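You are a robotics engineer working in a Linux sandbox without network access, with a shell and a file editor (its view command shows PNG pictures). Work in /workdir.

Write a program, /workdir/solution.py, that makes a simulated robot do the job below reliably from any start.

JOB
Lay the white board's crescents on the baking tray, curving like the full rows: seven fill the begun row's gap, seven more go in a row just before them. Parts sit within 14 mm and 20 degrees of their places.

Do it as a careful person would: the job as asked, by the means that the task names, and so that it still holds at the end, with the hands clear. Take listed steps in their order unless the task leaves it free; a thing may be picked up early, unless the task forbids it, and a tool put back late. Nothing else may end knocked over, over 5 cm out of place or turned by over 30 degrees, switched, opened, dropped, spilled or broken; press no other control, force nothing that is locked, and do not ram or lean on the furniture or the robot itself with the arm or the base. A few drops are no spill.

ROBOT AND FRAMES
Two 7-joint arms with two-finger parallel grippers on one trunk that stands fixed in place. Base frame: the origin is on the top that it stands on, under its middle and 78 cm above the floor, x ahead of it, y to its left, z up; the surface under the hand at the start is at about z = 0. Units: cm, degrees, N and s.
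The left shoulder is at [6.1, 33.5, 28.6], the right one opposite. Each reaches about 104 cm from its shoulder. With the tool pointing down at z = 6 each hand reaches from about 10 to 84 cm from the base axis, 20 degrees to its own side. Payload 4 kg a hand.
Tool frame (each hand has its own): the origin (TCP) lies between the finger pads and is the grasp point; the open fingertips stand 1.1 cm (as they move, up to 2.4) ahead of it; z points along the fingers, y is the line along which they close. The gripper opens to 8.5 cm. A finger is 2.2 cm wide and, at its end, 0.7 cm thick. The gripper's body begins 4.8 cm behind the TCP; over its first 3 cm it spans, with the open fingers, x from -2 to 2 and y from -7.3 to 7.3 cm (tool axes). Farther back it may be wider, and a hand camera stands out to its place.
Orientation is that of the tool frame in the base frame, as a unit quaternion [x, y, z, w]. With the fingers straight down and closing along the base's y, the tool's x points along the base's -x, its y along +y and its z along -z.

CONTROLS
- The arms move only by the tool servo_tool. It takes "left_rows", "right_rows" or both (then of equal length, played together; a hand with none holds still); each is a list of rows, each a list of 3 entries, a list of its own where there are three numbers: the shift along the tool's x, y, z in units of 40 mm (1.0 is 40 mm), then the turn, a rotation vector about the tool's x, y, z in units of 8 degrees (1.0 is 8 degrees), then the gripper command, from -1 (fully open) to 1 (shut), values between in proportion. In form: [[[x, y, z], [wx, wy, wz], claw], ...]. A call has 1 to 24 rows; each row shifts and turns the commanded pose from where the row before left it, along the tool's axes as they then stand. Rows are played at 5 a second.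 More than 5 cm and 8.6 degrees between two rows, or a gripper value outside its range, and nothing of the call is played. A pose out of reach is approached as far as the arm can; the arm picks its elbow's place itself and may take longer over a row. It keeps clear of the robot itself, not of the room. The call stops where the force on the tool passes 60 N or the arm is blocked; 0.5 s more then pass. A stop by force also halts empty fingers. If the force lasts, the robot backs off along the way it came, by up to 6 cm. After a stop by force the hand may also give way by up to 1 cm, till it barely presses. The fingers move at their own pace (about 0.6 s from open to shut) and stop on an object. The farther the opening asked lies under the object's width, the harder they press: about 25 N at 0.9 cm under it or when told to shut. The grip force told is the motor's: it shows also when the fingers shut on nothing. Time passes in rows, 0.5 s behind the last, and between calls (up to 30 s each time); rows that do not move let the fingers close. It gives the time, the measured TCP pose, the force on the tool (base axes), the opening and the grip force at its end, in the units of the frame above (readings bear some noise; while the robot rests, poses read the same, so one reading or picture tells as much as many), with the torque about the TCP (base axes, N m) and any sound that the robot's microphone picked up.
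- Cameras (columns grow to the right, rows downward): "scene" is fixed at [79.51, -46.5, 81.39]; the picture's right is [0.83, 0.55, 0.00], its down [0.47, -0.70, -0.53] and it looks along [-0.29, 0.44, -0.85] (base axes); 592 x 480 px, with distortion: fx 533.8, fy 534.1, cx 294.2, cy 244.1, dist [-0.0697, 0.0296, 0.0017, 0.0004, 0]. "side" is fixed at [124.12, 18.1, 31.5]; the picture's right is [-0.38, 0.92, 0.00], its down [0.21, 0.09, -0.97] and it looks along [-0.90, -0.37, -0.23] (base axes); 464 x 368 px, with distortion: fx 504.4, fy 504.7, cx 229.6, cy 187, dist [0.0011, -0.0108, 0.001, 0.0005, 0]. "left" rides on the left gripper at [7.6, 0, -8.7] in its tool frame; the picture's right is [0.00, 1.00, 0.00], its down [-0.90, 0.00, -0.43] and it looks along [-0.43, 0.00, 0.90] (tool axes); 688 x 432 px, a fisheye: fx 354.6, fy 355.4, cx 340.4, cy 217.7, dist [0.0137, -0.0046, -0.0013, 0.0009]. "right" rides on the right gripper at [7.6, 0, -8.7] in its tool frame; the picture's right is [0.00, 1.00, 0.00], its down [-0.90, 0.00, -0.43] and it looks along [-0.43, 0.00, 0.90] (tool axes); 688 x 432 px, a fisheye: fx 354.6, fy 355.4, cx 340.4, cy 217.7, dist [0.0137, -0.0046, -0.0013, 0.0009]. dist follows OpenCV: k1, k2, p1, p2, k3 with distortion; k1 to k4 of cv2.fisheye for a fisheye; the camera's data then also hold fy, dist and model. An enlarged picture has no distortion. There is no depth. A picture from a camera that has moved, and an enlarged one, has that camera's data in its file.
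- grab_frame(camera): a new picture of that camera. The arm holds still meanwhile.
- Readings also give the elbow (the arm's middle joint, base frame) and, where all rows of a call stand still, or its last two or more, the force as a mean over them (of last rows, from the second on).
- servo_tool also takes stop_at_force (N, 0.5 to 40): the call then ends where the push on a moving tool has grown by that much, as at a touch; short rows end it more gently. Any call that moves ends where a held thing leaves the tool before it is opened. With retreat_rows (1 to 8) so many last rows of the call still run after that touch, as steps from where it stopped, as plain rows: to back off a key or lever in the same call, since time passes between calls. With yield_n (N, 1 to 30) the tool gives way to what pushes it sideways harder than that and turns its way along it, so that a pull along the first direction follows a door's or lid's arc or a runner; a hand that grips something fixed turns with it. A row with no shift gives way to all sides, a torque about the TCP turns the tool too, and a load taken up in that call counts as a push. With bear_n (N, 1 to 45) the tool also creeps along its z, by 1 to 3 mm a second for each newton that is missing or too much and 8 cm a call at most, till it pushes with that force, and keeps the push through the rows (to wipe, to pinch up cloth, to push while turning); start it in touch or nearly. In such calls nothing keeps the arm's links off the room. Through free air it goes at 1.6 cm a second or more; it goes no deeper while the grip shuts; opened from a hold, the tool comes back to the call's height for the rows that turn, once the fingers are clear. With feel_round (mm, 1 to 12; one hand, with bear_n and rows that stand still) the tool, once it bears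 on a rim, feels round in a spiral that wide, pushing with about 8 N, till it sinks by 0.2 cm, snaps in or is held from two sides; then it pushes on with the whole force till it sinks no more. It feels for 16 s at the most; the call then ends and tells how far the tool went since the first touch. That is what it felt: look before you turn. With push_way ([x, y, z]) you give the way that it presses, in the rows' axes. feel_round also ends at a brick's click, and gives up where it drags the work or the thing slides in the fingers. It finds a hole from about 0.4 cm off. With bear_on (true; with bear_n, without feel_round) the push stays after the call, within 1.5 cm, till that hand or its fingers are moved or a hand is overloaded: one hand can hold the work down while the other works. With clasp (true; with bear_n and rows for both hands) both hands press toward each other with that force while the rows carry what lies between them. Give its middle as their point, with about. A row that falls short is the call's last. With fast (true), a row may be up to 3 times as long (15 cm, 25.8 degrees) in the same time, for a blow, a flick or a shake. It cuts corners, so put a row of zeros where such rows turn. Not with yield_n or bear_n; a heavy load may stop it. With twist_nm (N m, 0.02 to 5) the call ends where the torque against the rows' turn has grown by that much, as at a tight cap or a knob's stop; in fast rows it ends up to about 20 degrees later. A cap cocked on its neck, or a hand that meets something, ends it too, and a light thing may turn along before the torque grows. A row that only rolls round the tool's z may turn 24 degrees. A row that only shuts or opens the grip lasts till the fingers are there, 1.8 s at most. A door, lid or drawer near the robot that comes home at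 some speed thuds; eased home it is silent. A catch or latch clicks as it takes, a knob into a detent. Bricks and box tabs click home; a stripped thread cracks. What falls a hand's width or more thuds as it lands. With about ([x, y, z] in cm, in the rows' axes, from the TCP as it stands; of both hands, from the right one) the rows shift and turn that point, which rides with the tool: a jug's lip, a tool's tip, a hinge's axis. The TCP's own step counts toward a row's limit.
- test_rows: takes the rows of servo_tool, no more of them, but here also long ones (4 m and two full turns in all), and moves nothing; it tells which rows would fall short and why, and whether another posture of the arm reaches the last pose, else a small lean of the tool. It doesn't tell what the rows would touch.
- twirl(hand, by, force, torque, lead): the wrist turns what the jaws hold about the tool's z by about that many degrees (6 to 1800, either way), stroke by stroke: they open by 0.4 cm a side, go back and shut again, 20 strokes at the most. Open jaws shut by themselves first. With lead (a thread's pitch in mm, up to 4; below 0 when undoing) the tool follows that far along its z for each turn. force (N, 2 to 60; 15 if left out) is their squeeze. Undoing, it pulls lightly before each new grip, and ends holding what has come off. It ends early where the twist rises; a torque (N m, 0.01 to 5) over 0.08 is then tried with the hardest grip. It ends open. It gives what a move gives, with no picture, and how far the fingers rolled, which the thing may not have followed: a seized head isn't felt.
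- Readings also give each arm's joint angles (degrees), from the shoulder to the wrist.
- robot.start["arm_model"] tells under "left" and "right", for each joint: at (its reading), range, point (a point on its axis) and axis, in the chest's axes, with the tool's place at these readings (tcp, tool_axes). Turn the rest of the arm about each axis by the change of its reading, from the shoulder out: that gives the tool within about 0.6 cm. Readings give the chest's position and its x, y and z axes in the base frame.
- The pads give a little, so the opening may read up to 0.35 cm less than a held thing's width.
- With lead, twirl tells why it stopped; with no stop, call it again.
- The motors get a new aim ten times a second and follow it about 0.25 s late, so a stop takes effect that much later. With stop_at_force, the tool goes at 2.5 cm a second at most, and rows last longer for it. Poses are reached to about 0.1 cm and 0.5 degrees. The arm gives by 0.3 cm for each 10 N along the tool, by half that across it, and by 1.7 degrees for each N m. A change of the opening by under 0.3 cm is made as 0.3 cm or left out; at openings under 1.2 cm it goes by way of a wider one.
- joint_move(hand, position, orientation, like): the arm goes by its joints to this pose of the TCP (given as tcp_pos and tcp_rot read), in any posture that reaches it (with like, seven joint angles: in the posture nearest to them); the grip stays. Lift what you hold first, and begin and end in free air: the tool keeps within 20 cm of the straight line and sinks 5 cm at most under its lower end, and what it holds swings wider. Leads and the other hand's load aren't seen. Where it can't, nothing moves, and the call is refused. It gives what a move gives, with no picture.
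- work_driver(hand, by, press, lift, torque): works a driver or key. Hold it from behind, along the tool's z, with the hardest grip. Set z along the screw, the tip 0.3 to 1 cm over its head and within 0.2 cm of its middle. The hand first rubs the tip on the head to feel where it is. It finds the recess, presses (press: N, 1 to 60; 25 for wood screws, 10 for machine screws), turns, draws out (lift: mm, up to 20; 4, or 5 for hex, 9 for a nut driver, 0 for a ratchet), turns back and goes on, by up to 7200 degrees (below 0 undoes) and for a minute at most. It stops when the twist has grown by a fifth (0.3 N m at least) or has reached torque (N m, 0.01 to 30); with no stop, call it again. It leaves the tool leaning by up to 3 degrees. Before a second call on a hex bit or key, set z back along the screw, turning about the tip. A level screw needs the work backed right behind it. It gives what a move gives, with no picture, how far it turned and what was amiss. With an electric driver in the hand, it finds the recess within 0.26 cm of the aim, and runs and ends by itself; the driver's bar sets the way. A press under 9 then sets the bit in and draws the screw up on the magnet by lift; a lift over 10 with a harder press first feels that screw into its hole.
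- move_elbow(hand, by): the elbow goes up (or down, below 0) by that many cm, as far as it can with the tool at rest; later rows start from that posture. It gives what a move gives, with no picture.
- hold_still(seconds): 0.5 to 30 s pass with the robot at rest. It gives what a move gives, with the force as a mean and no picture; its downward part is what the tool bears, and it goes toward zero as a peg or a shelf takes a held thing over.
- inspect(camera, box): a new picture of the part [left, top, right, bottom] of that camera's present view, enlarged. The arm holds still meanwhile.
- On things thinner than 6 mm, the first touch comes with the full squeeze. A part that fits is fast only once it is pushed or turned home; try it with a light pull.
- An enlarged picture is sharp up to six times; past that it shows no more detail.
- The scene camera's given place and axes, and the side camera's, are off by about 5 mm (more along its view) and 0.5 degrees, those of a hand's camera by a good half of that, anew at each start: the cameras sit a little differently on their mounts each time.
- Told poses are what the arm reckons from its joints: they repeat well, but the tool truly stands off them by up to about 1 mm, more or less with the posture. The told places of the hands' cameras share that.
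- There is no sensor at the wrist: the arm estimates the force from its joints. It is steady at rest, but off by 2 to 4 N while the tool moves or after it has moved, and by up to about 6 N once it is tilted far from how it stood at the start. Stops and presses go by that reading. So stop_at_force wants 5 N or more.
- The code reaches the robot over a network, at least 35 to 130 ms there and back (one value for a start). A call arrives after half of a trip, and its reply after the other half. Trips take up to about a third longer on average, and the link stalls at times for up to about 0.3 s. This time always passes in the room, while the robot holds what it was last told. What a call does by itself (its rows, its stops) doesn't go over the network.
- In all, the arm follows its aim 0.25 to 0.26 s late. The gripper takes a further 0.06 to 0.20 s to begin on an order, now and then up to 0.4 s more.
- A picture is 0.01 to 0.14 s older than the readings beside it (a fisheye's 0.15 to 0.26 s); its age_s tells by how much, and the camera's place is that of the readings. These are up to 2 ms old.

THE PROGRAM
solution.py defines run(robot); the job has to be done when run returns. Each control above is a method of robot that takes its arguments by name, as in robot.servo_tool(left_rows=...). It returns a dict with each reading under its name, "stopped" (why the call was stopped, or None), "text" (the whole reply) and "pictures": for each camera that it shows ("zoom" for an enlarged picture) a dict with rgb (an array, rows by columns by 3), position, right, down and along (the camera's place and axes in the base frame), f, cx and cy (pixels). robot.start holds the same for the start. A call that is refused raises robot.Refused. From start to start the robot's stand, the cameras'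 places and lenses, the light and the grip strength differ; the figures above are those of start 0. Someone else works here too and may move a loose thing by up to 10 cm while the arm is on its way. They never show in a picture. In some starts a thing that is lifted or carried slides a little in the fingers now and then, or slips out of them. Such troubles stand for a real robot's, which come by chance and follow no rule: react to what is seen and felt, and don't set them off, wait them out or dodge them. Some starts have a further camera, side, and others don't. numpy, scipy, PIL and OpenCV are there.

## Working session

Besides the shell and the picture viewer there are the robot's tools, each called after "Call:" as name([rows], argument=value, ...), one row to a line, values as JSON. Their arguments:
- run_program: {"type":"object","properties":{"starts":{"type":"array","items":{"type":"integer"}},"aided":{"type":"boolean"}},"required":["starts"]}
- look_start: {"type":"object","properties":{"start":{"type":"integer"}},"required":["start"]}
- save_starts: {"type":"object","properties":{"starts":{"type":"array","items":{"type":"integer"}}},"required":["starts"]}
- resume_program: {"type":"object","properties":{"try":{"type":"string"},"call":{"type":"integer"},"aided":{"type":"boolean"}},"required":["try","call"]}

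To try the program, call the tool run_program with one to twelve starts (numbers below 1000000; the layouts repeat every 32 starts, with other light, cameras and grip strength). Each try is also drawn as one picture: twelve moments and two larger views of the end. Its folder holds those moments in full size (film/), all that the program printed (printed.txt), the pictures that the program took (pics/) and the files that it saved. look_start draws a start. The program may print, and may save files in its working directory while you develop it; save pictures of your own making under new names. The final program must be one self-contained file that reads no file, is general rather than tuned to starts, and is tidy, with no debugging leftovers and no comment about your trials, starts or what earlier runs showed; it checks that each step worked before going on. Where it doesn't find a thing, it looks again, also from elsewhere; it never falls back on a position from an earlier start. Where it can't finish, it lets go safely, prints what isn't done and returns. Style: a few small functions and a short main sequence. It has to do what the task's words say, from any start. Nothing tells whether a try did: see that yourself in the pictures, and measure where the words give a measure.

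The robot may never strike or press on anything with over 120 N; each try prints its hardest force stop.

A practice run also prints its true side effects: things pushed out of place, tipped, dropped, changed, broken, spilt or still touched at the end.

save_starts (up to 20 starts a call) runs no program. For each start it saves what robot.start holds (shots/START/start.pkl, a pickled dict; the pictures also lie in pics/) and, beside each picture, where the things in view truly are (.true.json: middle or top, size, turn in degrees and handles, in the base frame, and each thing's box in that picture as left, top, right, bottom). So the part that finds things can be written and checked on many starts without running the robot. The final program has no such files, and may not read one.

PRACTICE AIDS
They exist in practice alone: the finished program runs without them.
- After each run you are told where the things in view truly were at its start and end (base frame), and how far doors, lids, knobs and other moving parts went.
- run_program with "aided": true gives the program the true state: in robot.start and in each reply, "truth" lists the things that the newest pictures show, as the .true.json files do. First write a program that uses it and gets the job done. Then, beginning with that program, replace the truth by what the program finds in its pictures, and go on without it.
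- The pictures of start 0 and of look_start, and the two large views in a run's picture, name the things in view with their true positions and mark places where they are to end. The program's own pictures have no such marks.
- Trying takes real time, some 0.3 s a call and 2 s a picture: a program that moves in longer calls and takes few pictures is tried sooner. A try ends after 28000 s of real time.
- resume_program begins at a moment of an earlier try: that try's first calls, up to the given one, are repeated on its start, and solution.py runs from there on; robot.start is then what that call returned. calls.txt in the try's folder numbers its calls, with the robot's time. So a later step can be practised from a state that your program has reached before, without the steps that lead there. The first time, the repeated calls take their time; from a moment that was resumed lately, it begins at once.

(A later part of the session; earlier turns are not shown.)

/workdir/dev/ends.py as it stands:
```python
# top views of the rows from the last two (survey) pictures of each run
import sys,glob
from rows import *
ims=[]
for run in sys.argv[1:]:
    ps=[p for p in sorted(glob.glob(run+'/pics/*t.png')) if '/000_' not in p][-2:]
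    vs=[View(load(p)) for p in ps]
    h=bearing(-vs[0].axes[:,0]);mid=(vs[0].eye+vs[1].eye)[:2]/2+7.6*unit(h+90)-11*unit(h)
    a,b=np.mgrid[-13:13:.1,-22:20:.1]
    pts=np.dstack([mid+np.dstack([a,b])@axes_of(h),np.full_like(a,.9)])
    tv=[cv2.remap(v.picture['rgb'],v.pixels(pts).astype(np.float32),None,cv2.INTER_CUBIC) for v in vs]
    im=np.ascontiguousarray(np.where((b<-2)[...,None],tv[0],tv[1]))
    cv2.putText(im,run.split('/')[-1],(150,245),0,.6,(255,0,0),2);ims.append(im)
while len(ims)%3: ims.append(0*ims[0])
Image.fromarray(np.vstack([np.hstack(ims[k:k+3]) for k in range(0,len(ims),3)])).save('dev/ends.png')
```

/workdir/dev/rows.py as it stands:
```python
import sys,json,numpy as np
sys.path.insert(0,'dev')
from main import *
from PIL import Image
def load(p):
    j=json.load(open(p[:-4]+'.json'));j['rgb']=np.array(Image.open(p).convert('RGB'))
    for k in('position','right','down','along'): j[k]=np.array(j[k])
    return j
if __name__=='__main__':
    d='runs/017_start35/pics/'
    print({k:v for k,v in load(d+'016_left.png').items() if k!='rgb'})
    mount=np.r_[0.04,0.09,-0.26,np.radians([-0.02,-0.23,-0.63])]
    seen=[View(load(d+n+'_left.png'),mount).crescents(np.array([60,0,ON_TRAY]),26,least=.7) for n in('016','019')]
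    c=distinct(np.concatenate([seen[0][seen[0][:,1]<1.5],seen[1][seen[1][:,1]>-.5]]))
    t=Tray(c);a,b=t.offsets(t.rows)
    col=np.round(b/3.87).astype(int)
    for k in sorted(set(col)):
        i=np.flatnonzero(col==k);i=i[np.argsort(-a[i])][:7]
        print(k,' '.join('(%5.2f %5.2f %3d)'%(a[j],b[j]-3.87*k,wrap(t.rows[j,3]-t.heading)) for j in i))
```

Call:
run_program(starts=[1030,2055,3081,4106,5131,6157])

```text
start 1030: the program ran to its end; ended at 370 s after 269 calls; force stops 0; side effects: none; picture: runs/022_start1030/film.png
truly, at the start (base frame, cm): shaped crescent middle [62.6, -25.0, 1.4], turned 35.0 degrees; shaped crescent middle [62.5, -18.0, 1.4], turned 135.0 degrees; shaped crescent middle [62.9, -11.6, 1.4], turned 147.0 degrees; shaped crescent middle [63.2, -4.8, 1.4], turned 39.0 degrees; shaped crescent middle [63.8, 1.6, 1.4], turned 39.0 degrees; shaped crescent middle [67.6, -25.3, 1.4], turned 43.0 degrees; shaped crescent middle [68.0, -18.4, 1.4], turned 140.0 degrees; shaped crescent middle [68.2, -12.1, 1.4], turned 49.0 degrees; shaped crescent middle [68.7, -5.3, 1.4], turned 147.0 degrees; shaped crescent middle [69.1, 1.6, 1.4], turned 49.0 degrees; shaped crescent middle [73.4, -21.6, 1.4], turned 119.0 degrees; shaped crescent middle [73.9, -15.5, 1.4], turned 143.0 degrees; shaped crescent middle [73.8, -8.5, 1.4], turned 66.0 degrees; shaped crescent middle [74.4, -1.9, 1.4], turned 141.0 degrees; mixer speed slider middle [41.8, 13.4, 15.4], slid to 0.0 (shut 0.0, open 2.4); hand mixer middle [44.7, 13.5, 7.5], turned 92.0 degrees
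truly, at the end (base frame, cm): shaped crescent middle [48.9, -18.4, 0.9], turned 86.0 degrees; shaped crescent middle [49.0, -10.9, 0.9], turned 84.0 degrees; shaped crescent middle [49.1, -6.9, 0.9], turned 83.0 degrees; shaped crescent middle [49.2, -3.2, 0.9], turned 83.0 degrees; shaped crescent middle [49.3, 0.3, 0.9], turned 89.0 degrees; shaped crescent middle [48.6, -22.4, 0.9], turned 85.0 degrees; shaped crescent middle [48.7, -14.8, 0.9], turned 87.0 degrees; shaped crescent middle [51.9, -14.9, 0.9], turned 84.0 degrees; shaped crescent middle [52.2, -7.1, 0.9], turned 84.0 degrees; shaped crescent middle [52.6, 0.7, 0.9], turned 83.0 degrees; shaped crescent middle [51.7, -22.7, 0.9], turned 84.0 degrees; shaped crescent middle [51.9, -18.7, 0.9], turned 87.0 degrees; shaped crescent middle [52.2, -10.9, 0.9], turned 85.0 degrees; shaped crescent middle [52.1, -2.9, 0.9], turned 85.0 degrees; shaping board middle [68.5, -11.7, 0.6], turned 87.0 degrees; mixer speed slider middle [41.8, 13.4, 15.4], slid to 0.0 (shut 0.0, open 2.4)
truly, parts that move: mixer speed slider slides from 0 (shut) to 24 (open) mm: 0 at the start, 0 to 0 on the way, 0 at the end
Both rows are laid.

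start 2055: the program ran to its end; ended at 367 s after 269 calls; force stops 0; side effects: none; picture: runs/022_start2055/film.png
truly, at the start (base frame, cm): shaped crescent middle [58.9, -29.6, 1.4], turned 34.0 degrees; shaped crescent middle [59.1, -22.5, 1.4], turned 134.0 degrees; shaped crescent middle [59.6, -16.2, 1.4], turned 146.0 degrees; shaped crescent middle [60.0, -9.3, 1.4], turned 38.0 degrees; shaped crescent middle [60.7, -3.0, 1.4], turned 38.0 degrees; shaped crescent middle [64.0, -29.9, 1.4], turned 41.0 degrees; shaped crescent middle [64.5, -23.1, 1.4], turned 139.0 degrees; shaped crescent middle [64.9, -16.7, 1.4], turned 48.0 degrees; shaped crescent middle [65.5, -10.0, 1.4], turned 145.0 degrees; shaped crescent middle [66.1, -3.1, 1.4], turned 48.0 degrees; shaped crescent middle [69.9, -26.4, 1.4], turned 118.0 degrees; shaped crescent middle [70.5, -20.3, 1.4], turned 142.0 degrees; shaped crescent middle [70.6, -13.3, 1.4], turned 64.0 degrees; shaped crescent middle [71.3, -6.7, 1.4], turned 140.0 degrees; mixer speed slider middle [39.0, 9.3, 15.4], slid to 0.0 (shut 0.0, open 2.4); hand mixer middle [41.9, 9.4, 7.5], turned 90.0 degrees
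truly, at the end (base frame, cm): shaped crescent middle [45.3, -22.8, 0.9], turned 83.0 degrees; shaped crescent middle [45.6, -15.2, 0.9], turned 83.0 degrees; shaped crescent middle [46.0, -11.3, 0.9], turned 84.0 degrees; shaped crescent middle [46.1, -7.4, 0.9], turned 85.0 degrees; shaped crescent middle [46.4, -3.6, 0.9], turned 83.0 degrees; shaped crescent middle [45.1, -26.7, 0.9], turned 83.0 degrees; shaped crescent middle [45.5, -18.9, 0.9], turned 82.0 degrees; shaped crescent middle [48.7, -19.0, 0.9], turned 85.0 degrees; shaped crescent middle [49.1, -11.4, 0.9], turned 81.0 degrees; shaped crescent middle [49.8, -3.6, 0.9], turned 86.0 degrees; shaped crescent middle [48.1, -27.0, 0.9], turned 83.0 degrees; shaped crescent middle [48.4, -23.0, 0.9], turned 82.0 degrees; shaped crescent middle [48.9, -15.4, 0.9], turned 84.0 degrees; shaped crescent middle [49.3, -7.5, 0.9], turned 85.0 degrees; shaping board middle [65.3, -16.4, 0.6], turned 87.0 degrees; mixer speed slider middle [39.0, 9.3, 15.4], slid to 0.0 (shut 0.0, open 2.4)
truly, parts that move: mixer speed slider slides from 0 (shut) to 24 (open) mm: 0 at the start, 0 to 0 on the way, 0 at the end
Both rows are laid.

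start 3081: the program ran to its end; ended at 338 s after 257 calls; force stops 0; side effects: none; picture: runs/022_start3081/film.png
truly, at the start (base frame, cm): shaped crescent middle [64.4, -27.7, 1.4], turned 40.0 degrees; shaped crescent middle [63.7, -20.7, 1.4], turned 140.0 degrees; shaped crescent middle [63.5, -14.3, 1.4], turned 152.0 degrees; shaped crescent middle [63.3, -7.5, 1.4], turned 44.0 degrees; shaped crescent middle [63.3, -1.1, 1.4], turned 44.0 degrees; shaped crescent middle [69.5, -27.5, 1.4], turned 48.0 degrees; shaped crescent middle [69.2, -20.7, 1.4], turned 145.0 degrees; shaped crescent middle [68.9, -14.3, 1.4], turned 54.0 degrees; shaped crescent middle [68.8, -7.5, 1.4], turned 152.0 degrees; shaped crescent middle [68.6, -0.6, 1.4], turned 54.0 degrees; shaped crescent middle [74.9, -23.4, 1.4], turned 124.0 degrees; shaped crescent middle [74.9, -17.3, 1.4], turned 148.0 degrees; shaped crescent middle [74.2, -10.2, 1.4], turned 71.0 degrees; shaped crescent middle [74.2, -3.7, 1.4], turned 146.0 degrees; mixer speed slider middle [40.4, 8.8, 15.4], slid to 0.0 (shut 0.0, open 2.4); hand mixer middle [43.2, 9.2, 7.5], turned 96.0 degrees
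truly, at the end (base frame, cm): shaped crescent middle [49.9, -22.6, 0.9], turned 90.0 degrees; shaped crescent middle [49.7, -14.8, 0.9], turned 88.0 degrees; shaped crescent middle [49.4, -11.1, 0.9], turned 90.0 degrees; shaped crescent middle [49.2, -7.0, 0.9], turned 90.0 degrees; shaped crescent middle [52.6, -14.7, 0.9], turned 86.0 degrees; shaped crescent middle [50.0, -26.5, 0.9], turned 90.0 degrees; shaped crescent middle [49.8, -18.8, 0.9], turned 90.0 degrees; shaped crescent middle [48.9, -3.2, 0.9], turned 90.0 degrees; shaped crescent middle [52.4, -11.0, 0.9], turned 90.0 degrees; shaped crescent middle [52.2, -3.0, 0.9], turned 93.0 degrees; shaped crescent middle [53.1, -26.3, 0.9], turned 91.0 degrees; shaped crescent middle [53.2, -22.3, 0.9], turned 89.0 degrees; shaped crescent middle [53.1, -18.3, 0.9], turned 85.0 degrees; shaped crescent middle [52.3, -6.8, 0.9], turned 89.0 degrees; mixer speed slider middle [40.4, 8.8, 15.4], slid to 0.0 (shut 0.0, open 2.4); dough crescent middle [46.0, -7.2, 0.8]
truly, parts that move: mixer speed slider slides from 0 (shut) to 24 (open) mm: 0 at the start, 0 to 0 on the way, 0 at the end
Looking again: a crescent is no longer where it was.
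Both rows are laid.

start 4106: the program ran to its end; ended at 364 s after 270 calls; force stops 0; side effects: none; picture: runs/022_start4106/film.png
truly, at the start (base frame, cm): shaped crescent middle [57.2, -28.2, 1.4], turned 40.0 degrees; shaped crescent middle [56.7, -21.2, 1.4], turned 140.0 degrees; shaped crescent middle [56.5, -14.8, 1.4], turned 151.0 degrees; shaped crescent middle [56.3, -8.0, 1.4], turned 43.0 degrees; shaped crescent middle [56.3, -1.6, 1.4], turned 44.0 degrees; shaped crescent middle [62.3, -28.1, 1.4], turned 47.0 degrees; shaped crescent middle [62.1, -21.2, 1.4], turned 145.0 degrees; shaped crescent middle [61.8, -14.9, 1.4], turned 54.0 degrees; shaped crescent middle [61.8, -8.1, 1.4], turned 151.0 degrees; shaped crescent middle [61.7, -1.2, 1.4], turned 54.0 degrees; shaped crescent middle [67.8, -24.0, 1.4], turned 123.0 degrees; shaped crescent middle [67.8, -17.9, 1.4], turned 148.0 degrees; shaped crescent middle [67.2, -10.8, 1.4], turned 70.0 degrees; shaped crescent middle [67.2, -4.3, 1.4], turned 146.0 degrees; mixer speed slider middle [33.5, 8.4, 15.4], slid to 0.0 (shut 0.0, open 2.4); hand mixer middle [36.4, 8.8, 7.5], turned 96.0 degrees
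truly, at the end (base frame, cm): shaped crescent middle [43.0, -22.8, 0.9], turned 90.0 degrees; shaped crescent middle [42.5, -15.4, 0.9], turned 89.0 degrees; shaped crescent middle [42.2, -11.3, 0.9], turned 84.0 degrees; shaped crescent middle [42.3, -7.5, 0.9], turned 90.0 degrees; shaped crescent middle [42.0, -3.6, 0.9], turned 90.0 degrees; shaped crescent middle [42.9, -26.8, 0.9], turned 90.0 degrees; shaped crescent middle [42.6, -19.0, 0.9], turned 87.0 degrees; shaped crescent middle [45.9, -18.9, 0.9], turned 91.0 degrees; shaped crescent middle [45.6, -11.1, 0.9], turned 92.0 degrees; shaped crescent middle [45.2, -3.6, 0.9], turned 89.0 degrees; shaped crescent middle [46.1, -26.6, 0.9], turned 88.0 degrees; shaped crescent middle [46.0, -22.8, 0.9], turned 90.0 degrees; shaped crescent middle [45.8, -14.9, 0.9], turned 90.0 degrees; shaped crescent middle [45.4, -7.4, 0.9], turned 89.0 degrees; shaping board middle [62.1, -14.5, 0.6], turned 92.0 degrees; mixer speed slider middle [33.5, 8.4, 15.4], slid to 0.0 (shut 0.0, open 2.4)
truly, parts that move: mixer speed slider slides from 0 (shut) to 24 (open) mm: 0 at the start, 0 to 0 on the way, 0 at the end
Both rows are laid.

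start 5131: the program ran to its end; ended at 319 s after 251 calls; force stops 0; side effects: none; picture: runs/022_start5131/film.png
truly, at the start (base frame, cm): shaped crescent middle [62.5, -29.9, 1.4], turned 43.0 degrees; shaped crescent middle [61.5, -22.9, 1.4], turned 143.0 degrees; shaped crescent middle [61.0, -16.6, 1.4], turned 155.0 degrees; shaped crescent middle [60.4, -9.8, 1.4], turned 47.0 degrees; shaped crescent middle [60.1, -3.4, 1.4], turned 47.0 degrees; shaped crescent middle [67.5, -29.5, 1.4], turned 50.0 degrees; shaped crescent middle [67.0, -22.6, 1.4], turned 148.0 degrees; shaped crescent middle [66.3, -16.3, 1.4], turned 57.0 degrees; shaped crescent middle [65.9, -9.5, 1.4], turned 154.0 degrees; shaped crescent middle [65.4, -2.7, 1.4], turned 57.0 degrees; shaped crescent middle [72.8, -25.1, 1.4], turned 127.0 degrees; shaped crescent middle [72.4, -19.0, 1.4], turned 151.0 degrees; shaped crescent middle [71.4, -12.0, 1.4], turned 73.0 degrees; shaped crescent middle [71.1, -5.4, 1.4], turned 149.0 degrees; mixer speed slider middle [36.7, 5.4, 15.4], slid to 0.0 (shut 0.0, open 2.4); dough crescent middle [53.4, -35.7, 0.8]
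truly, at the end (base frame, cm): shaped crescent middle [48.0, -25.5, 0.9], turned 96.0 degrees; shaped crescent middle [47.2, -17.4, 0.9], turned 94.0 degrees; shaped crescent middle [46.6, -13.8, 0.9], turned 90.0 degrees; shaped crescent middle [46.4, -10.0, 0.9], turned 93.0 degrees; shaped crescent middle [46.1, -6.0, 0.9], turned 92.0 degrees; shaped crescent middle [48.4, -29.4, 0.9], turned 95.0 degrees; shaped crescent middle [47.6, -21.7, 0.9], turned 95.0 degrees; shaped crescent middle [50.8, -21.0, 0.9], turned 89.0 degrees; shaped crescent middle [49.8, -13.5, 0.9], turned 94.0 degrees; shaped crescent middle [49.1, -5.9, 0.9], turned 93.0 degrees; shaped crescent middle [51.4, -28.9, 0.9], turned 94.0 degrees; shaped crescent middle [51.0, -25.1, 0.9], turned 94.0 degrees; shaped crescent middle [50.2, -17.4, 0.9], turned 95.0 degrees; shaped crescent middle [49.5, -9.7, 0.9], turned 95.0 degrees; shaping board middle [66.5, -16.1, 0.6], turned 95.0 degrees; mixer speed slider middle [36.7, 5.4, 15.4], slid to 0.0 (shut 0.0, open 2.4)
truly, parts that move: mixer speed slider slides from 0 (shut) to 24 (open) mm: 0 at the start, 0 to 0 on the way, 0 at the end
Both rows are laid.

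start 6157: the program ran to its end; ended at 310 s after 251 calls; force stops 0; side effects: none; picture: runs/022_start6157/film.png
truly, at the start (base frame, cm): shaped crescent middle [62.8, -39.2, 1.4], turned 31.0 degrees; shaped crescent middle [63.3, -32.1, 1.4], turned 132.0 degrees; shaped crescent middle [64.1, -25.8, 1.4], turned 143.0 degrees; shaped crescent middle [64.8, -19.0, 1.4], turned 35.0 degrees; shaped crescent middle [65.8, -12.7, 1.4], turned 35.0 degrees; shaped crescent middle [67.9, -39.7, 1.4], turned 39.0 degrees; shaped crescent middle [68.7, -33.0, 1.4], turned 136.0 degrees; shaped crescent middle [69.3, -26.6, 1.4], turned 45.0 degrees; shaped crescent middle [70.3, -19.9, 1.4], turned 143.0 degrees; shaped crescent middle [71.2, -13.1, 1.4], turned 45.0 degrees; shaped crescent middle [73.9, -36.5, 1.4], turned 115.0 degrees; shaped crescent middle [74.8, -30.5, 1.4], turned 139.0 degrees; shaped crescent middle [75.2, -23.4, 1.4], turned 62.0 degrees; shaped crescent middle [76.2, -16.9, 1.4], turned 137.0 degrees; mixer speed slider middle [44.7, 0.5, 15.4], slid to 0.0 (shut 0.0, open 2.4); dough crescent middle [44.4, -42.9, 0.8]
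truly, at the end (base frame, cm): shaped crescent middle [49.5, -31.9, 0.9], turned 80.0 degrees; shaped crescent middle [50.2, -24.3, 0.9], turned 87.0 degrees; shaped crescent middle [50.7, -20.3, 0.9], turned 84.0 degrees; shaped crescent middle [50.9, -16.5, 0.9], turned 83.0 degrees; shaped crescent middle [51.3, -12.5, 0.9], turned 80.0 degrees; shaped crescent middle [49.1, -35.9, 0.9], turned 83.0 degrees; shaped crescent middle [49.9, -27.9, 0.9], turned 81.0 degrees; shaped crescent middle [53.2, -28.2, 0.9], turned 77.0 degrees; shaped crescent middle [53.8, -20.5, 0.9], turned 82.0 degrees; shaped crescent middle [54.7, -12.7, 0.9], turned 77.0 degrees; shaped crescent middle [52.3, -36.1, 0.9], turned 81.0 degrees; shaped crescent middle [52.7, -32.2, 0.9], turned 81.0 degrees; shaped crescent middle [53.4, -24.5, 0.9], turned 83.0 degrees; shaped crescent middle [54.0, -16.8, 0.9], turned 81.0 degrees; shaping board middle [69.8, -26.4, 0.6], turned 84.0 degrees; mixer speed slider middle [44.7, 0.5, 15.4], slid to 0.0 (shut 0.0, open 2.4)
truly, parts that move: mixer speed slider slides from 0 (shut) to 24 (open) mm: 0 at the start, 0 to 0 on the way, 0 at the end
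Both rows are laid.
```

Call:
run_program(starts=[7182,8208,9234,10259,11284,12310])

```text
start 7182: the program ran to its end; ended at 315 s after 252 calls; force stops 0; side effects: none; picture: runs/023_start7182/film.png
truly, at the start (base frame, cm): shaped crescent middle [61.4, -31.8, 1.4], turned 33.0 degrees; shaped crescent middle [61.6, -24.7, 1.4], turned 134.0 degrees; shaped crescent middle [62.1, -18.4, 1.4], turned 145.0 degrees; shaped crescent middle [62.6, -11.5, 1.4], turned 37.0 degrees; shaped crescent middle [63.4, -5.2, 1.4], turned 37.0 degrees; shaped crescent middle [66.5, -32.1, 1.4], turned 41.0 degrees; shaped crescent middle [67.0, -25.3, 1.4], turned 138.0 degrees; shaped crescent middle [67.4, -19.0, 1.4], turned 47.0 degrees; shaped crescent middle [68.1, -12.2, 1.4], turned 145.0 degrees; shaped crescent middle [68.8, -5.4, 1.4], turned 47.0 degrees; shaped crescent middle [72.3, -28.7, 1.4], turned 117.0 degrees; shaped crescent middle [73.0, -22.6, 1.4], turned 141.0 degrees; shaped crescent middle [73.2, -15.5, 1.4], turned 64.0 degrees; shaped crescent middle [74.0, -9.0, 1.4], turned 140.0 degrees; mixer speed slider middle [41.8, 7.3, 15.4], slid to 0.0 (shut 0.0, open 2.4); hand mixer middle [44.7, 7.4, 7.5], turned 90.0 degrees
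truly, at the end (base frame, cm): shaped crescent middle [47.9, -24.7, 0.9], turned 85.0 degrees; shaped crescent middle [48.1, -17.0, 0.9], turned 84.0 degrees; shaped crescent middle [48.5, -13.4, 0.9], turned 83.0 degrees; shaped crescent middle [48.7, -9.4, 0.9], turned 85.0 degrees; shaped crescent middle [48.9, -5.7, 0.9], turned 84.0 degrees; shaped crescent middle [47.5, -28.8, 0.9], turned 81.0 degrees; shaped crescent middle [48.1, -21.0, 0.9], turned 80.0 degrees; shaped crescent middle [51.2, -21.2, 0.9], turned 82.0 degrees; shaped crescent middle [51.7, -13.5, 0.9], turned 84.0 degrees; shaped crescent middle [51.9, -5.7, 0.9], turned 81.0 degrees; shaped crescent middle [50.6, -29.1, 0.9], turned 84.0 degrees; shaped crescent middle [51.0, -25.1, 0.9], turned 83.0 degrees; shaped crescent middle [51.3, -17.5, 0.9], turned 83.0 degrees; shaped crescent middle [51.7, -9.8, 0.9], turned 83.0 degrees; shaping board middle [67.8, -18.7, 0.6], turned 86.0 degrees; mixer speed slider middle [41.8, 7.3, 15.4], slid to 0.0 (shut 0.0, open 2.4)
truly, parts that move: mixer speed slider slides from 0 (shut) to 24 (open) mm: 0 at the start, 0 to 0 on the way, 0 at the end
Both rows are laid.

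start 8208: the program ran to its end; ended at 391 s after 272 calls; force stops 0; side effects: none; picture: runs/023_start8208/film.png
truly, at the start (base frame, cm): shaped crescent middle [61.6, -16.1, 1.4], turned 41.0 degrees; shaped crescent middle [60.9, -9.0, 1.4], turned 141.0 degrees; shaped crescent middle [60.6, -2.7, 1.4], turned 153.0 degrees; shaped crescent middle [60.3, 4.2, 1.4], turned 45.0 degrees; shaped crescent middle [60.2, 10.5, 1.4], turned 45.0 degrees; shaped crescent middle [66.7, -15.8, 1.4], turned 48.0 degrees; shaped crescent middle [66.4, -8.9, 1.4], turned 146.0 degrees; shaped crescent middle [66.0, -2.6, 1.4], turned 55.0 degrees; shaped crescent middle [65.8, 4.2, 1.4], turned 152.0 degrees; shaped crescent middle [65.5, 11.0, 1.4], turned 55.0 degrees; shaped crescent middle [72.1, -11.6, 1.4], turned 124.0 degrees; shaped crescent middle [72.0, -5.5, 1.4], turned 149.0 degrees; shaped crescent middle [71.2, 1.5, 1.4], turned 71.0 degrees; shaped crescent middle [71.2, 8.1, 1.4], turned 147.0 degrees; mixer speed slider middle [37.2, 20.1, 15.4], slid to 0.0 (shut 0.0, open 2.4); hand mixer middle [40.0, 20.6, 7.5], turned 97.0 degrees
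truly, at the end (base frame, cm): shaped crescent middle [47.2, -11.1, 0.9], turned 93.0 degrees; shaped crescent middle [46.8, -3.3, 0.9], turned 92.0 degrees; shaped crescent middle [46.4, 0.6, 0.9], turned 91.0 degrees; shaped crescent middle [46.3, 4.2, 0.9], turned 90.0 degrees; shaped crescent middle [46.1, 8.1, 0.9], turned 92.0 degrees; shaped crescent middle [47.5, -15.0, 0.9], turned 91.0 degrees; shaped crescent middle [46.9, -7.2, 0.9], turned 91.0 degrees; shaped crescent middle [50.1, -7.0, 0.9], turned 91.0 degrees; shaped crescent middle [49.5, 0.9, 0.9], turned 90.0 degrees; shaped crescent middle [49.2, 8.4, 0.9], turned 89.0 degrees; shaped crescent middle [50.7, -14.8, 0.9], turned 93.0 degrees; shaped crescent middle [50.4, -10.7, 0.9], turned 92.0 degrees; shaped crescent middle [49.7, -3.3, 0.9], turned 91.0 degrees; shaped crescent middle [49.6, 4.7, 0.9], turned 92.0 degrees; shaping board middle [66.3, -2.2, 0.6], turned 93.0 degrees; mixer speed slider middle [37.2, 20.1, 15.4], slid to 0.0 (shut 0.0, open 2.4)
truly, parts that move: mixer speed slider slides from 0 (shut) to 24 (open) mm: 0 at the start, 0 to 0 on the way, 0 at the end
Both rows are laid.

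start 9234: the program ran to its end; ended at 320 s after 252 calls; force stops 0; side effects: none; picture: runs/023_start9234/film.png
truly, at the start (base frame, cm): shaped crescent middle [57.6, -28.4, 1.4], turned 45.0 degrees; shaped crescent middle [56.5, -21.4, 1.4], turned 145.0 degrees; shaped crescent middle [55.8, -15.1, 1.4], turned 156.0 degrees; shaped crescent middle [55.0, -8.3, 1.4], turned 48.0 degrees; shaped crescent middle [54.5, -1.9, 1.4], turned 49.0 degrees; shaped crescent middle [62.7, -27.8, 1.4], turned 52.0 degrees; shaped crescent middle [61.9, -21.0, 1.4], turned 149.0 degrees; shaped crescent middle [61.1, -14.7, 1.4], turned 59.0 degrees; shaped crescent middle [60.5, -7.9, 1.4], turned 156.0 degrees; shaped crescent middle [59.8, -1.1, 1.4], turned 59.0 degrees; shaped crescent middle [67.8, -23.3, 1.4], turned 128.0 degrees; shaped crescent middle [67.3, -17.2, 1.4], turned 152.0 degrees; shaped crescent middle [66.1, -10.2, 1.4], turned 75.0 degrees; shaped crescent middle [65.6, -3.6, 1.4], turned 151.0 degrees; mixer speed slider middle [30.9, 6.1, 15.4], slid to 0.0 (shut 0.0, open 2.4); hand mixer middle [33.7, 6.8, 7.5], turned 101.0 degrees
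truly, at the end (base frame, cm): shaped crescent middle [42.9, -24.3, 0.9], turned 93.0 degrees; shaped crescent middle [41.9, -16.8, 0.9], turned 94.0 degrees; shaped crescent middle [41.6, -12.6, 0.9], turned 95.0 degrees; shaped crescent middle [40.9, -9.1, 0.9], turned 94.0 degrees; shaped crescent middle [40.5, -5.0, 0.9], turned 95.0 degrees; shaped crescent middle [43.4, -28.4, 0.9], turned 95.0 degrees; shaped crescent middle [42.5, -20.5, 0.9], turned 92.0 degrees; shaped crescent middle [45.6, -20.3, 0.9], turned 95.0 degrees; shaped crescent middle [44.5, -12.4, 0.9], turned 93.0 degrees; shaped crescent middle [43.7, -4.9, 0.9], turned 95.0 degrees; shaped crescent middle [46.5, -27.8, 0.9], turned 94.0 degrees; shaped crescent middle [46.1, -23.8, 0.9], turned 94.0 degrees; shaped crescent middle [45.1, -16.1, 0.9], turned 94.0 degrees; shaped crescent middle [44.1, -8.5, 0.9], turned 94.0 degrees; shaping board middle [61.3, -14.3, 0.6], turned 97.0 degrees; mixer speed slider middle [30.9, 6.1, 15.4], slid to 0.0 (shut 0.0, open 2.4)
truly, parts that move: mixer speed slider slides from 0 (shut) to 24 (open) mm: 0 at the start, 0 to 0 on the way, 0 at the end
Both rows are laid.

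start 10259: the program ran to its end; ended at 354 s after 269 calls; force stops 0; side effects: none; picture: runs/023_start10259/film.png
truly, at the start (base frame, cm): shaped crescent middle [59.0, -24.7, 1.4], turned 42.0 degrees; shaped crescent middle [58.2, -17.7, 1.4], turned 142.0 degrees; shaped crescent middle [57.8, -11.4, 1.4], turned 153.0 degrees; shaped crescent middle [57.4, -4.5, 1.4], turned 45.0 degrees; shaped crescent middle [57.2, 1.8, 1.4], turned 46.0 degrees; shaped crescent middle [64.1, -24.4, 1.4], turned 49.0 degrees; shaped crescent middle [63.7, -17.6, 1.4], turned 147.0 degrees; shaped crescent middle [63.2, -11.2, 1.4], turned 56.0 degrees; shaped crescent middle [62.9, -4.4, 1.4], turned 153.0 degrees; shaped crescent middle [62.5, 2.4, 1.4], turned 56.0 degrees; shaped crescent middle [69.4, -20.1, 1.4], turned 125.0 degrees; shaped crescent middle [69.2, -14.0, 1.4], turned 150.0 degrees; shaped crescent middle [68.4, -7.0, 1.4], turned 72.0 degrees; shaped crescent middle [68.2, -0.4, 1.4], turned 148.0 degrees; mixer speed slider middle [34.0, 11.1, 15.4], slid to 0.0 (shut 0.0, open 2.4); hand mixer middle [36.9, 11.6, 7.5], turned 98.0 degrees
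truly, at the end (base frame, cm): shaped crescent middle [44.6, -20.1, 0.9], turned 92.0 degrees; shaped crescent middle [43.8, -12.4, 0.9], turned 91.0 degrees; shaped crescent middle [43.7, -8.3, 0.9], turned 88.0 degrees; shaped crescent middle [43.1, -4.6, 0.9], turned 91.0 degrees; shaped crescent middle [43.1, -0.4, 0.9], turned 90.0 degrees; shaped crescent middle [45.0, -23.8, 0.9], turned 91.0 degrees; shaped crescent middle [44.3, -16.4, 0.9], turned 91.0 degrees; shaped crescent middle [47.3, -15.9, 0.9], turned 92.0 degrees; shaped crescent middle [46.7, -8.1, 0.9], turned 91.0 degrees; shaped crescent middle [46.2, -0.5, 0.9], turned 92.0 degrees; shaped crescent middle [47.9, -23.6, 0.9], turned 91.0 degrees; shaped crescent middle [47.7, -19.7, 0.9], turned 92.0 degrees; shaped crescent middle [47.2, -12.1, 0.9], turned 92.0 degrees; shaped crescent middle [46.4, -4.3, 0.9], turned 91.0 degrees; shaping board middle [63.3, -10.9, 0.6], turned 94.0 degrees; mixer speed slider middle [34.0, 11.1, 15.4], slid to 0.0 (shut 0.0, open 2.4)
truly, parts that move: mixer speed slider slides from 0 (shut) to 24 (open) mm: 0 at the start, 0 to 0 on the way, 0 at the end
Both rows are laid.

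start 11284: the program ran to its end; ended at 319 s after 250 calls; force stops 0; side effects: none; picture: runs/023_start11284/film.png
truly, at the start (base frame, cm): shaped crescent middle [67.1, -39.2, 1.4], turned 34.0 degrees; shaped crescent middle [67.3, -32.2, 1.4], turned 134.0 degrees; shaped crescent middle [67.8, -25.8, 1.4], turned 146.0 degrees; shaped crescent middle [68.2, -19.0, 1.4], turned 37.0 degrees; shaped crescent middle [69.0, -12.7, 1.4], turned 38.0 degrees; shaped crescent middle [72.2, -39.6, 1.4], turned 41.0 degrees; shaped crescent middle [72.7, -32.7, 1.4], turned 139.0 degrees; shaped crescent middle [73.1, -26.4, 1.4], turned 48.0 degrees; shaped crescent middle [73.7, -19.6, 1.4], turned 145.0 degrees; shaped crescent middle [74.3, -12.8, 1.4], turned 48.0 degrees; shaped crescent middle [78.0, -36.1, 1.4], turned 117.0 degrees; shaped crescent middle [78.7, -30.0, 1.4], turned 142.0 degrees; shaped crescent middle [78.8, -22.9, 1.4], turned 64.0 degrees; shaped crescent middle [79.6, -16.4, 1.4], turned 140.0 degrees; mixer speed slider middle [47.3, -0.3, 15.4], slid to 0.0 (shut 0.0, open 2.4); hand mixer middle [50.2, -0.2, 7.5], turned 90.0 degrees
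truly, at the end (base frame, cm): shaped crescent middle [53.4, -32.5, 0.9], turned 83.0 degrees; shaped crescent middle [53.9, -24.7, 0.9], turned 82.0 degrees; shaped crescent middle [54.2, -20.8, 0.9], turned 83.0 degrees; shaped crescent middle [54.2, -17.1, 0.9], turned 83.0 degrees; shaped crescent middle [54.5, -13.2, 0.9], turned 85.0 degrees; shaped crescent middle [53.2, -36.5, 0.9], turned 84.0 degrees; shaped crescent middle [53.7, -28.7, 0.9], turned 82.0 degrees; shaped crescent middle [56.7, -28.9, 0.9], turned 83.0 degrees; shaped crescent middle [57.3, -21.2, 0.9], turned 83.0 degrees; shaped crescent middle [57.8, -13.5, 0.9], turned 82.0 degrees; shaped crescent middle [56.5, -36.6, 0.9], turned 81.0 degrees; shaped crescent middle [56.6, -32.6, 0.9], turned 82.0 degrees; shaped crescent middle [57.0, -25.1, 0.9], turned 80.0 degrees; shaped crescent middle [57.4, -17.1, 0.9], turned 83.0 degrees; shaping board middle [73.6, -26.0, 0.6], turned 86.0 degrees; mixer speed slider middle [47.3, -0.3, 15.4], slid to 0.0 (shut 0.0, open 2.4)
truly, parts that move: mixer speed slider slides from 0 (shut) to 24 (open) mm: 0 at the start, 0 to 0 on the way, 0 at the end
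Both rows are laid.

start 12310: the program ran to its end; ended at 418 s after 284 calls; force stops 0; side effects: none; picture: runs/023_start12310/film.png
truly, at the start (base frame, cm): shaped crescent middle [62.7, -15.6, 1.4], turned 44.0 degrees; shaped crescent middle [61.6, -8.6, 1.4], turned 145.0 degrees; shaped crescent middle [60.9, -2.3, 1.4], turned 156.0 degrees; shaped crescent middle [60.1, 4.5, 1.4], turned 48.0 degrees; shaped crescent middle [59.6, 10.9, 1.4], turned 48.0 degrees; shaped crescent middle [67.8, -15.0, 1.4], turned 52.0 degrees; shaped crescent middle [67.0, -8.2, 1.4], turned 149.0 degrees; shaped crescent middle [66.2, -1.9, 1.4], turned 58.0 degrees; shaped crescent middle [65.6, 4.9, 1.4], turned 156.0 degrees; shaped crescent middle [64.9, 11.7, 1.4], turned 58.0 degrees; shaped crescent middle [72.9, -10.5, 1.4], turned 128.0 degrees; shaped crescent middle [72.4, -4.4, 1.4], turned 152.0 degrees; shaped crescent middle [71.2, 2.6, 1.4], turned 75.0 degrees; shaped crescent middle [70.7, 9.2, 1.4], turned 151.0 degrees; mixer speed slider middle [36.1, 19.0, 15.4], slid to 0.0 (shut 0.0, open 2.4); dough crescent middle [51.2, -22.5, 0.8]
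truly, at the end (base frame, cm): shaped crescent middle [48.0, -11.6, 0.9], turned 94.0 degrees; shaped crescent middle [47.0, -3.8, 0.9], turned 94.0 degrees; shaped crescent middle [46.6, 0.0, 0.9], turned 96.0 degrees; shaped crescent middle [45.8, 3.8, 0.9], turned 99.0 degrees; shaped crescent middle [45.9, 7.7, 0.9], turned 94.0 degrees; shaped crescent middle [48.5, -15.4, 0.9], turned 95.0 degrees; shaped crescent middle [47.6, -7.7, 0.9], turned 94.0 degrees; shaped crescent middle [50.6, -7.1, 0.9], turned 92.0 degrees; shaped crescent middle [49.6, 0.4, 0.9], turned 96.0 degrees; shaped crescent middle [48.7, 8.2, 0.9], turned 91.0 degrees; shaped crescent middle [51.8, -15.0, 0.9], turned 95.0 degrees; shaped crescent middle [51.2, -11.0, 0.9], turned 95.0 degrees; shaped crescent middle [50.2, -3.3, 0.9], turned 94.0 degrees; shaped crescent middle [49.3, 4.4, 0.9], turned 96.0 degrees; shaping board middle [66.5, -1.6, 0.6], turned 97.0 degrees; mixer speed slider middle [36.1, 19.0, 15.4], slid to 0.0 (shut 0.0, open 2.4)
truly, parts that move: mixer speed slider slides from 0 (shut) to 24 (open) mm: 0 at the start, 0 to 0 on the way, 0 at the end
Both rows are laid.
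```

```bash
cd /workdir && cmp solution.py dev/main.py; ls runs | tail -15; python3 dev/ends.py runs/022_* runs/023_*; wc solution.py
```

```text
021_start49
021_start59
021_start62
022_start1030
022_start2055
022_start3081
022_start4106
022_start5131
022_start6157
023_start10259
023_start11284
023_start12310
023_start7182
023_start8208
023_start9234
  625  3230 27678 solution.py
```

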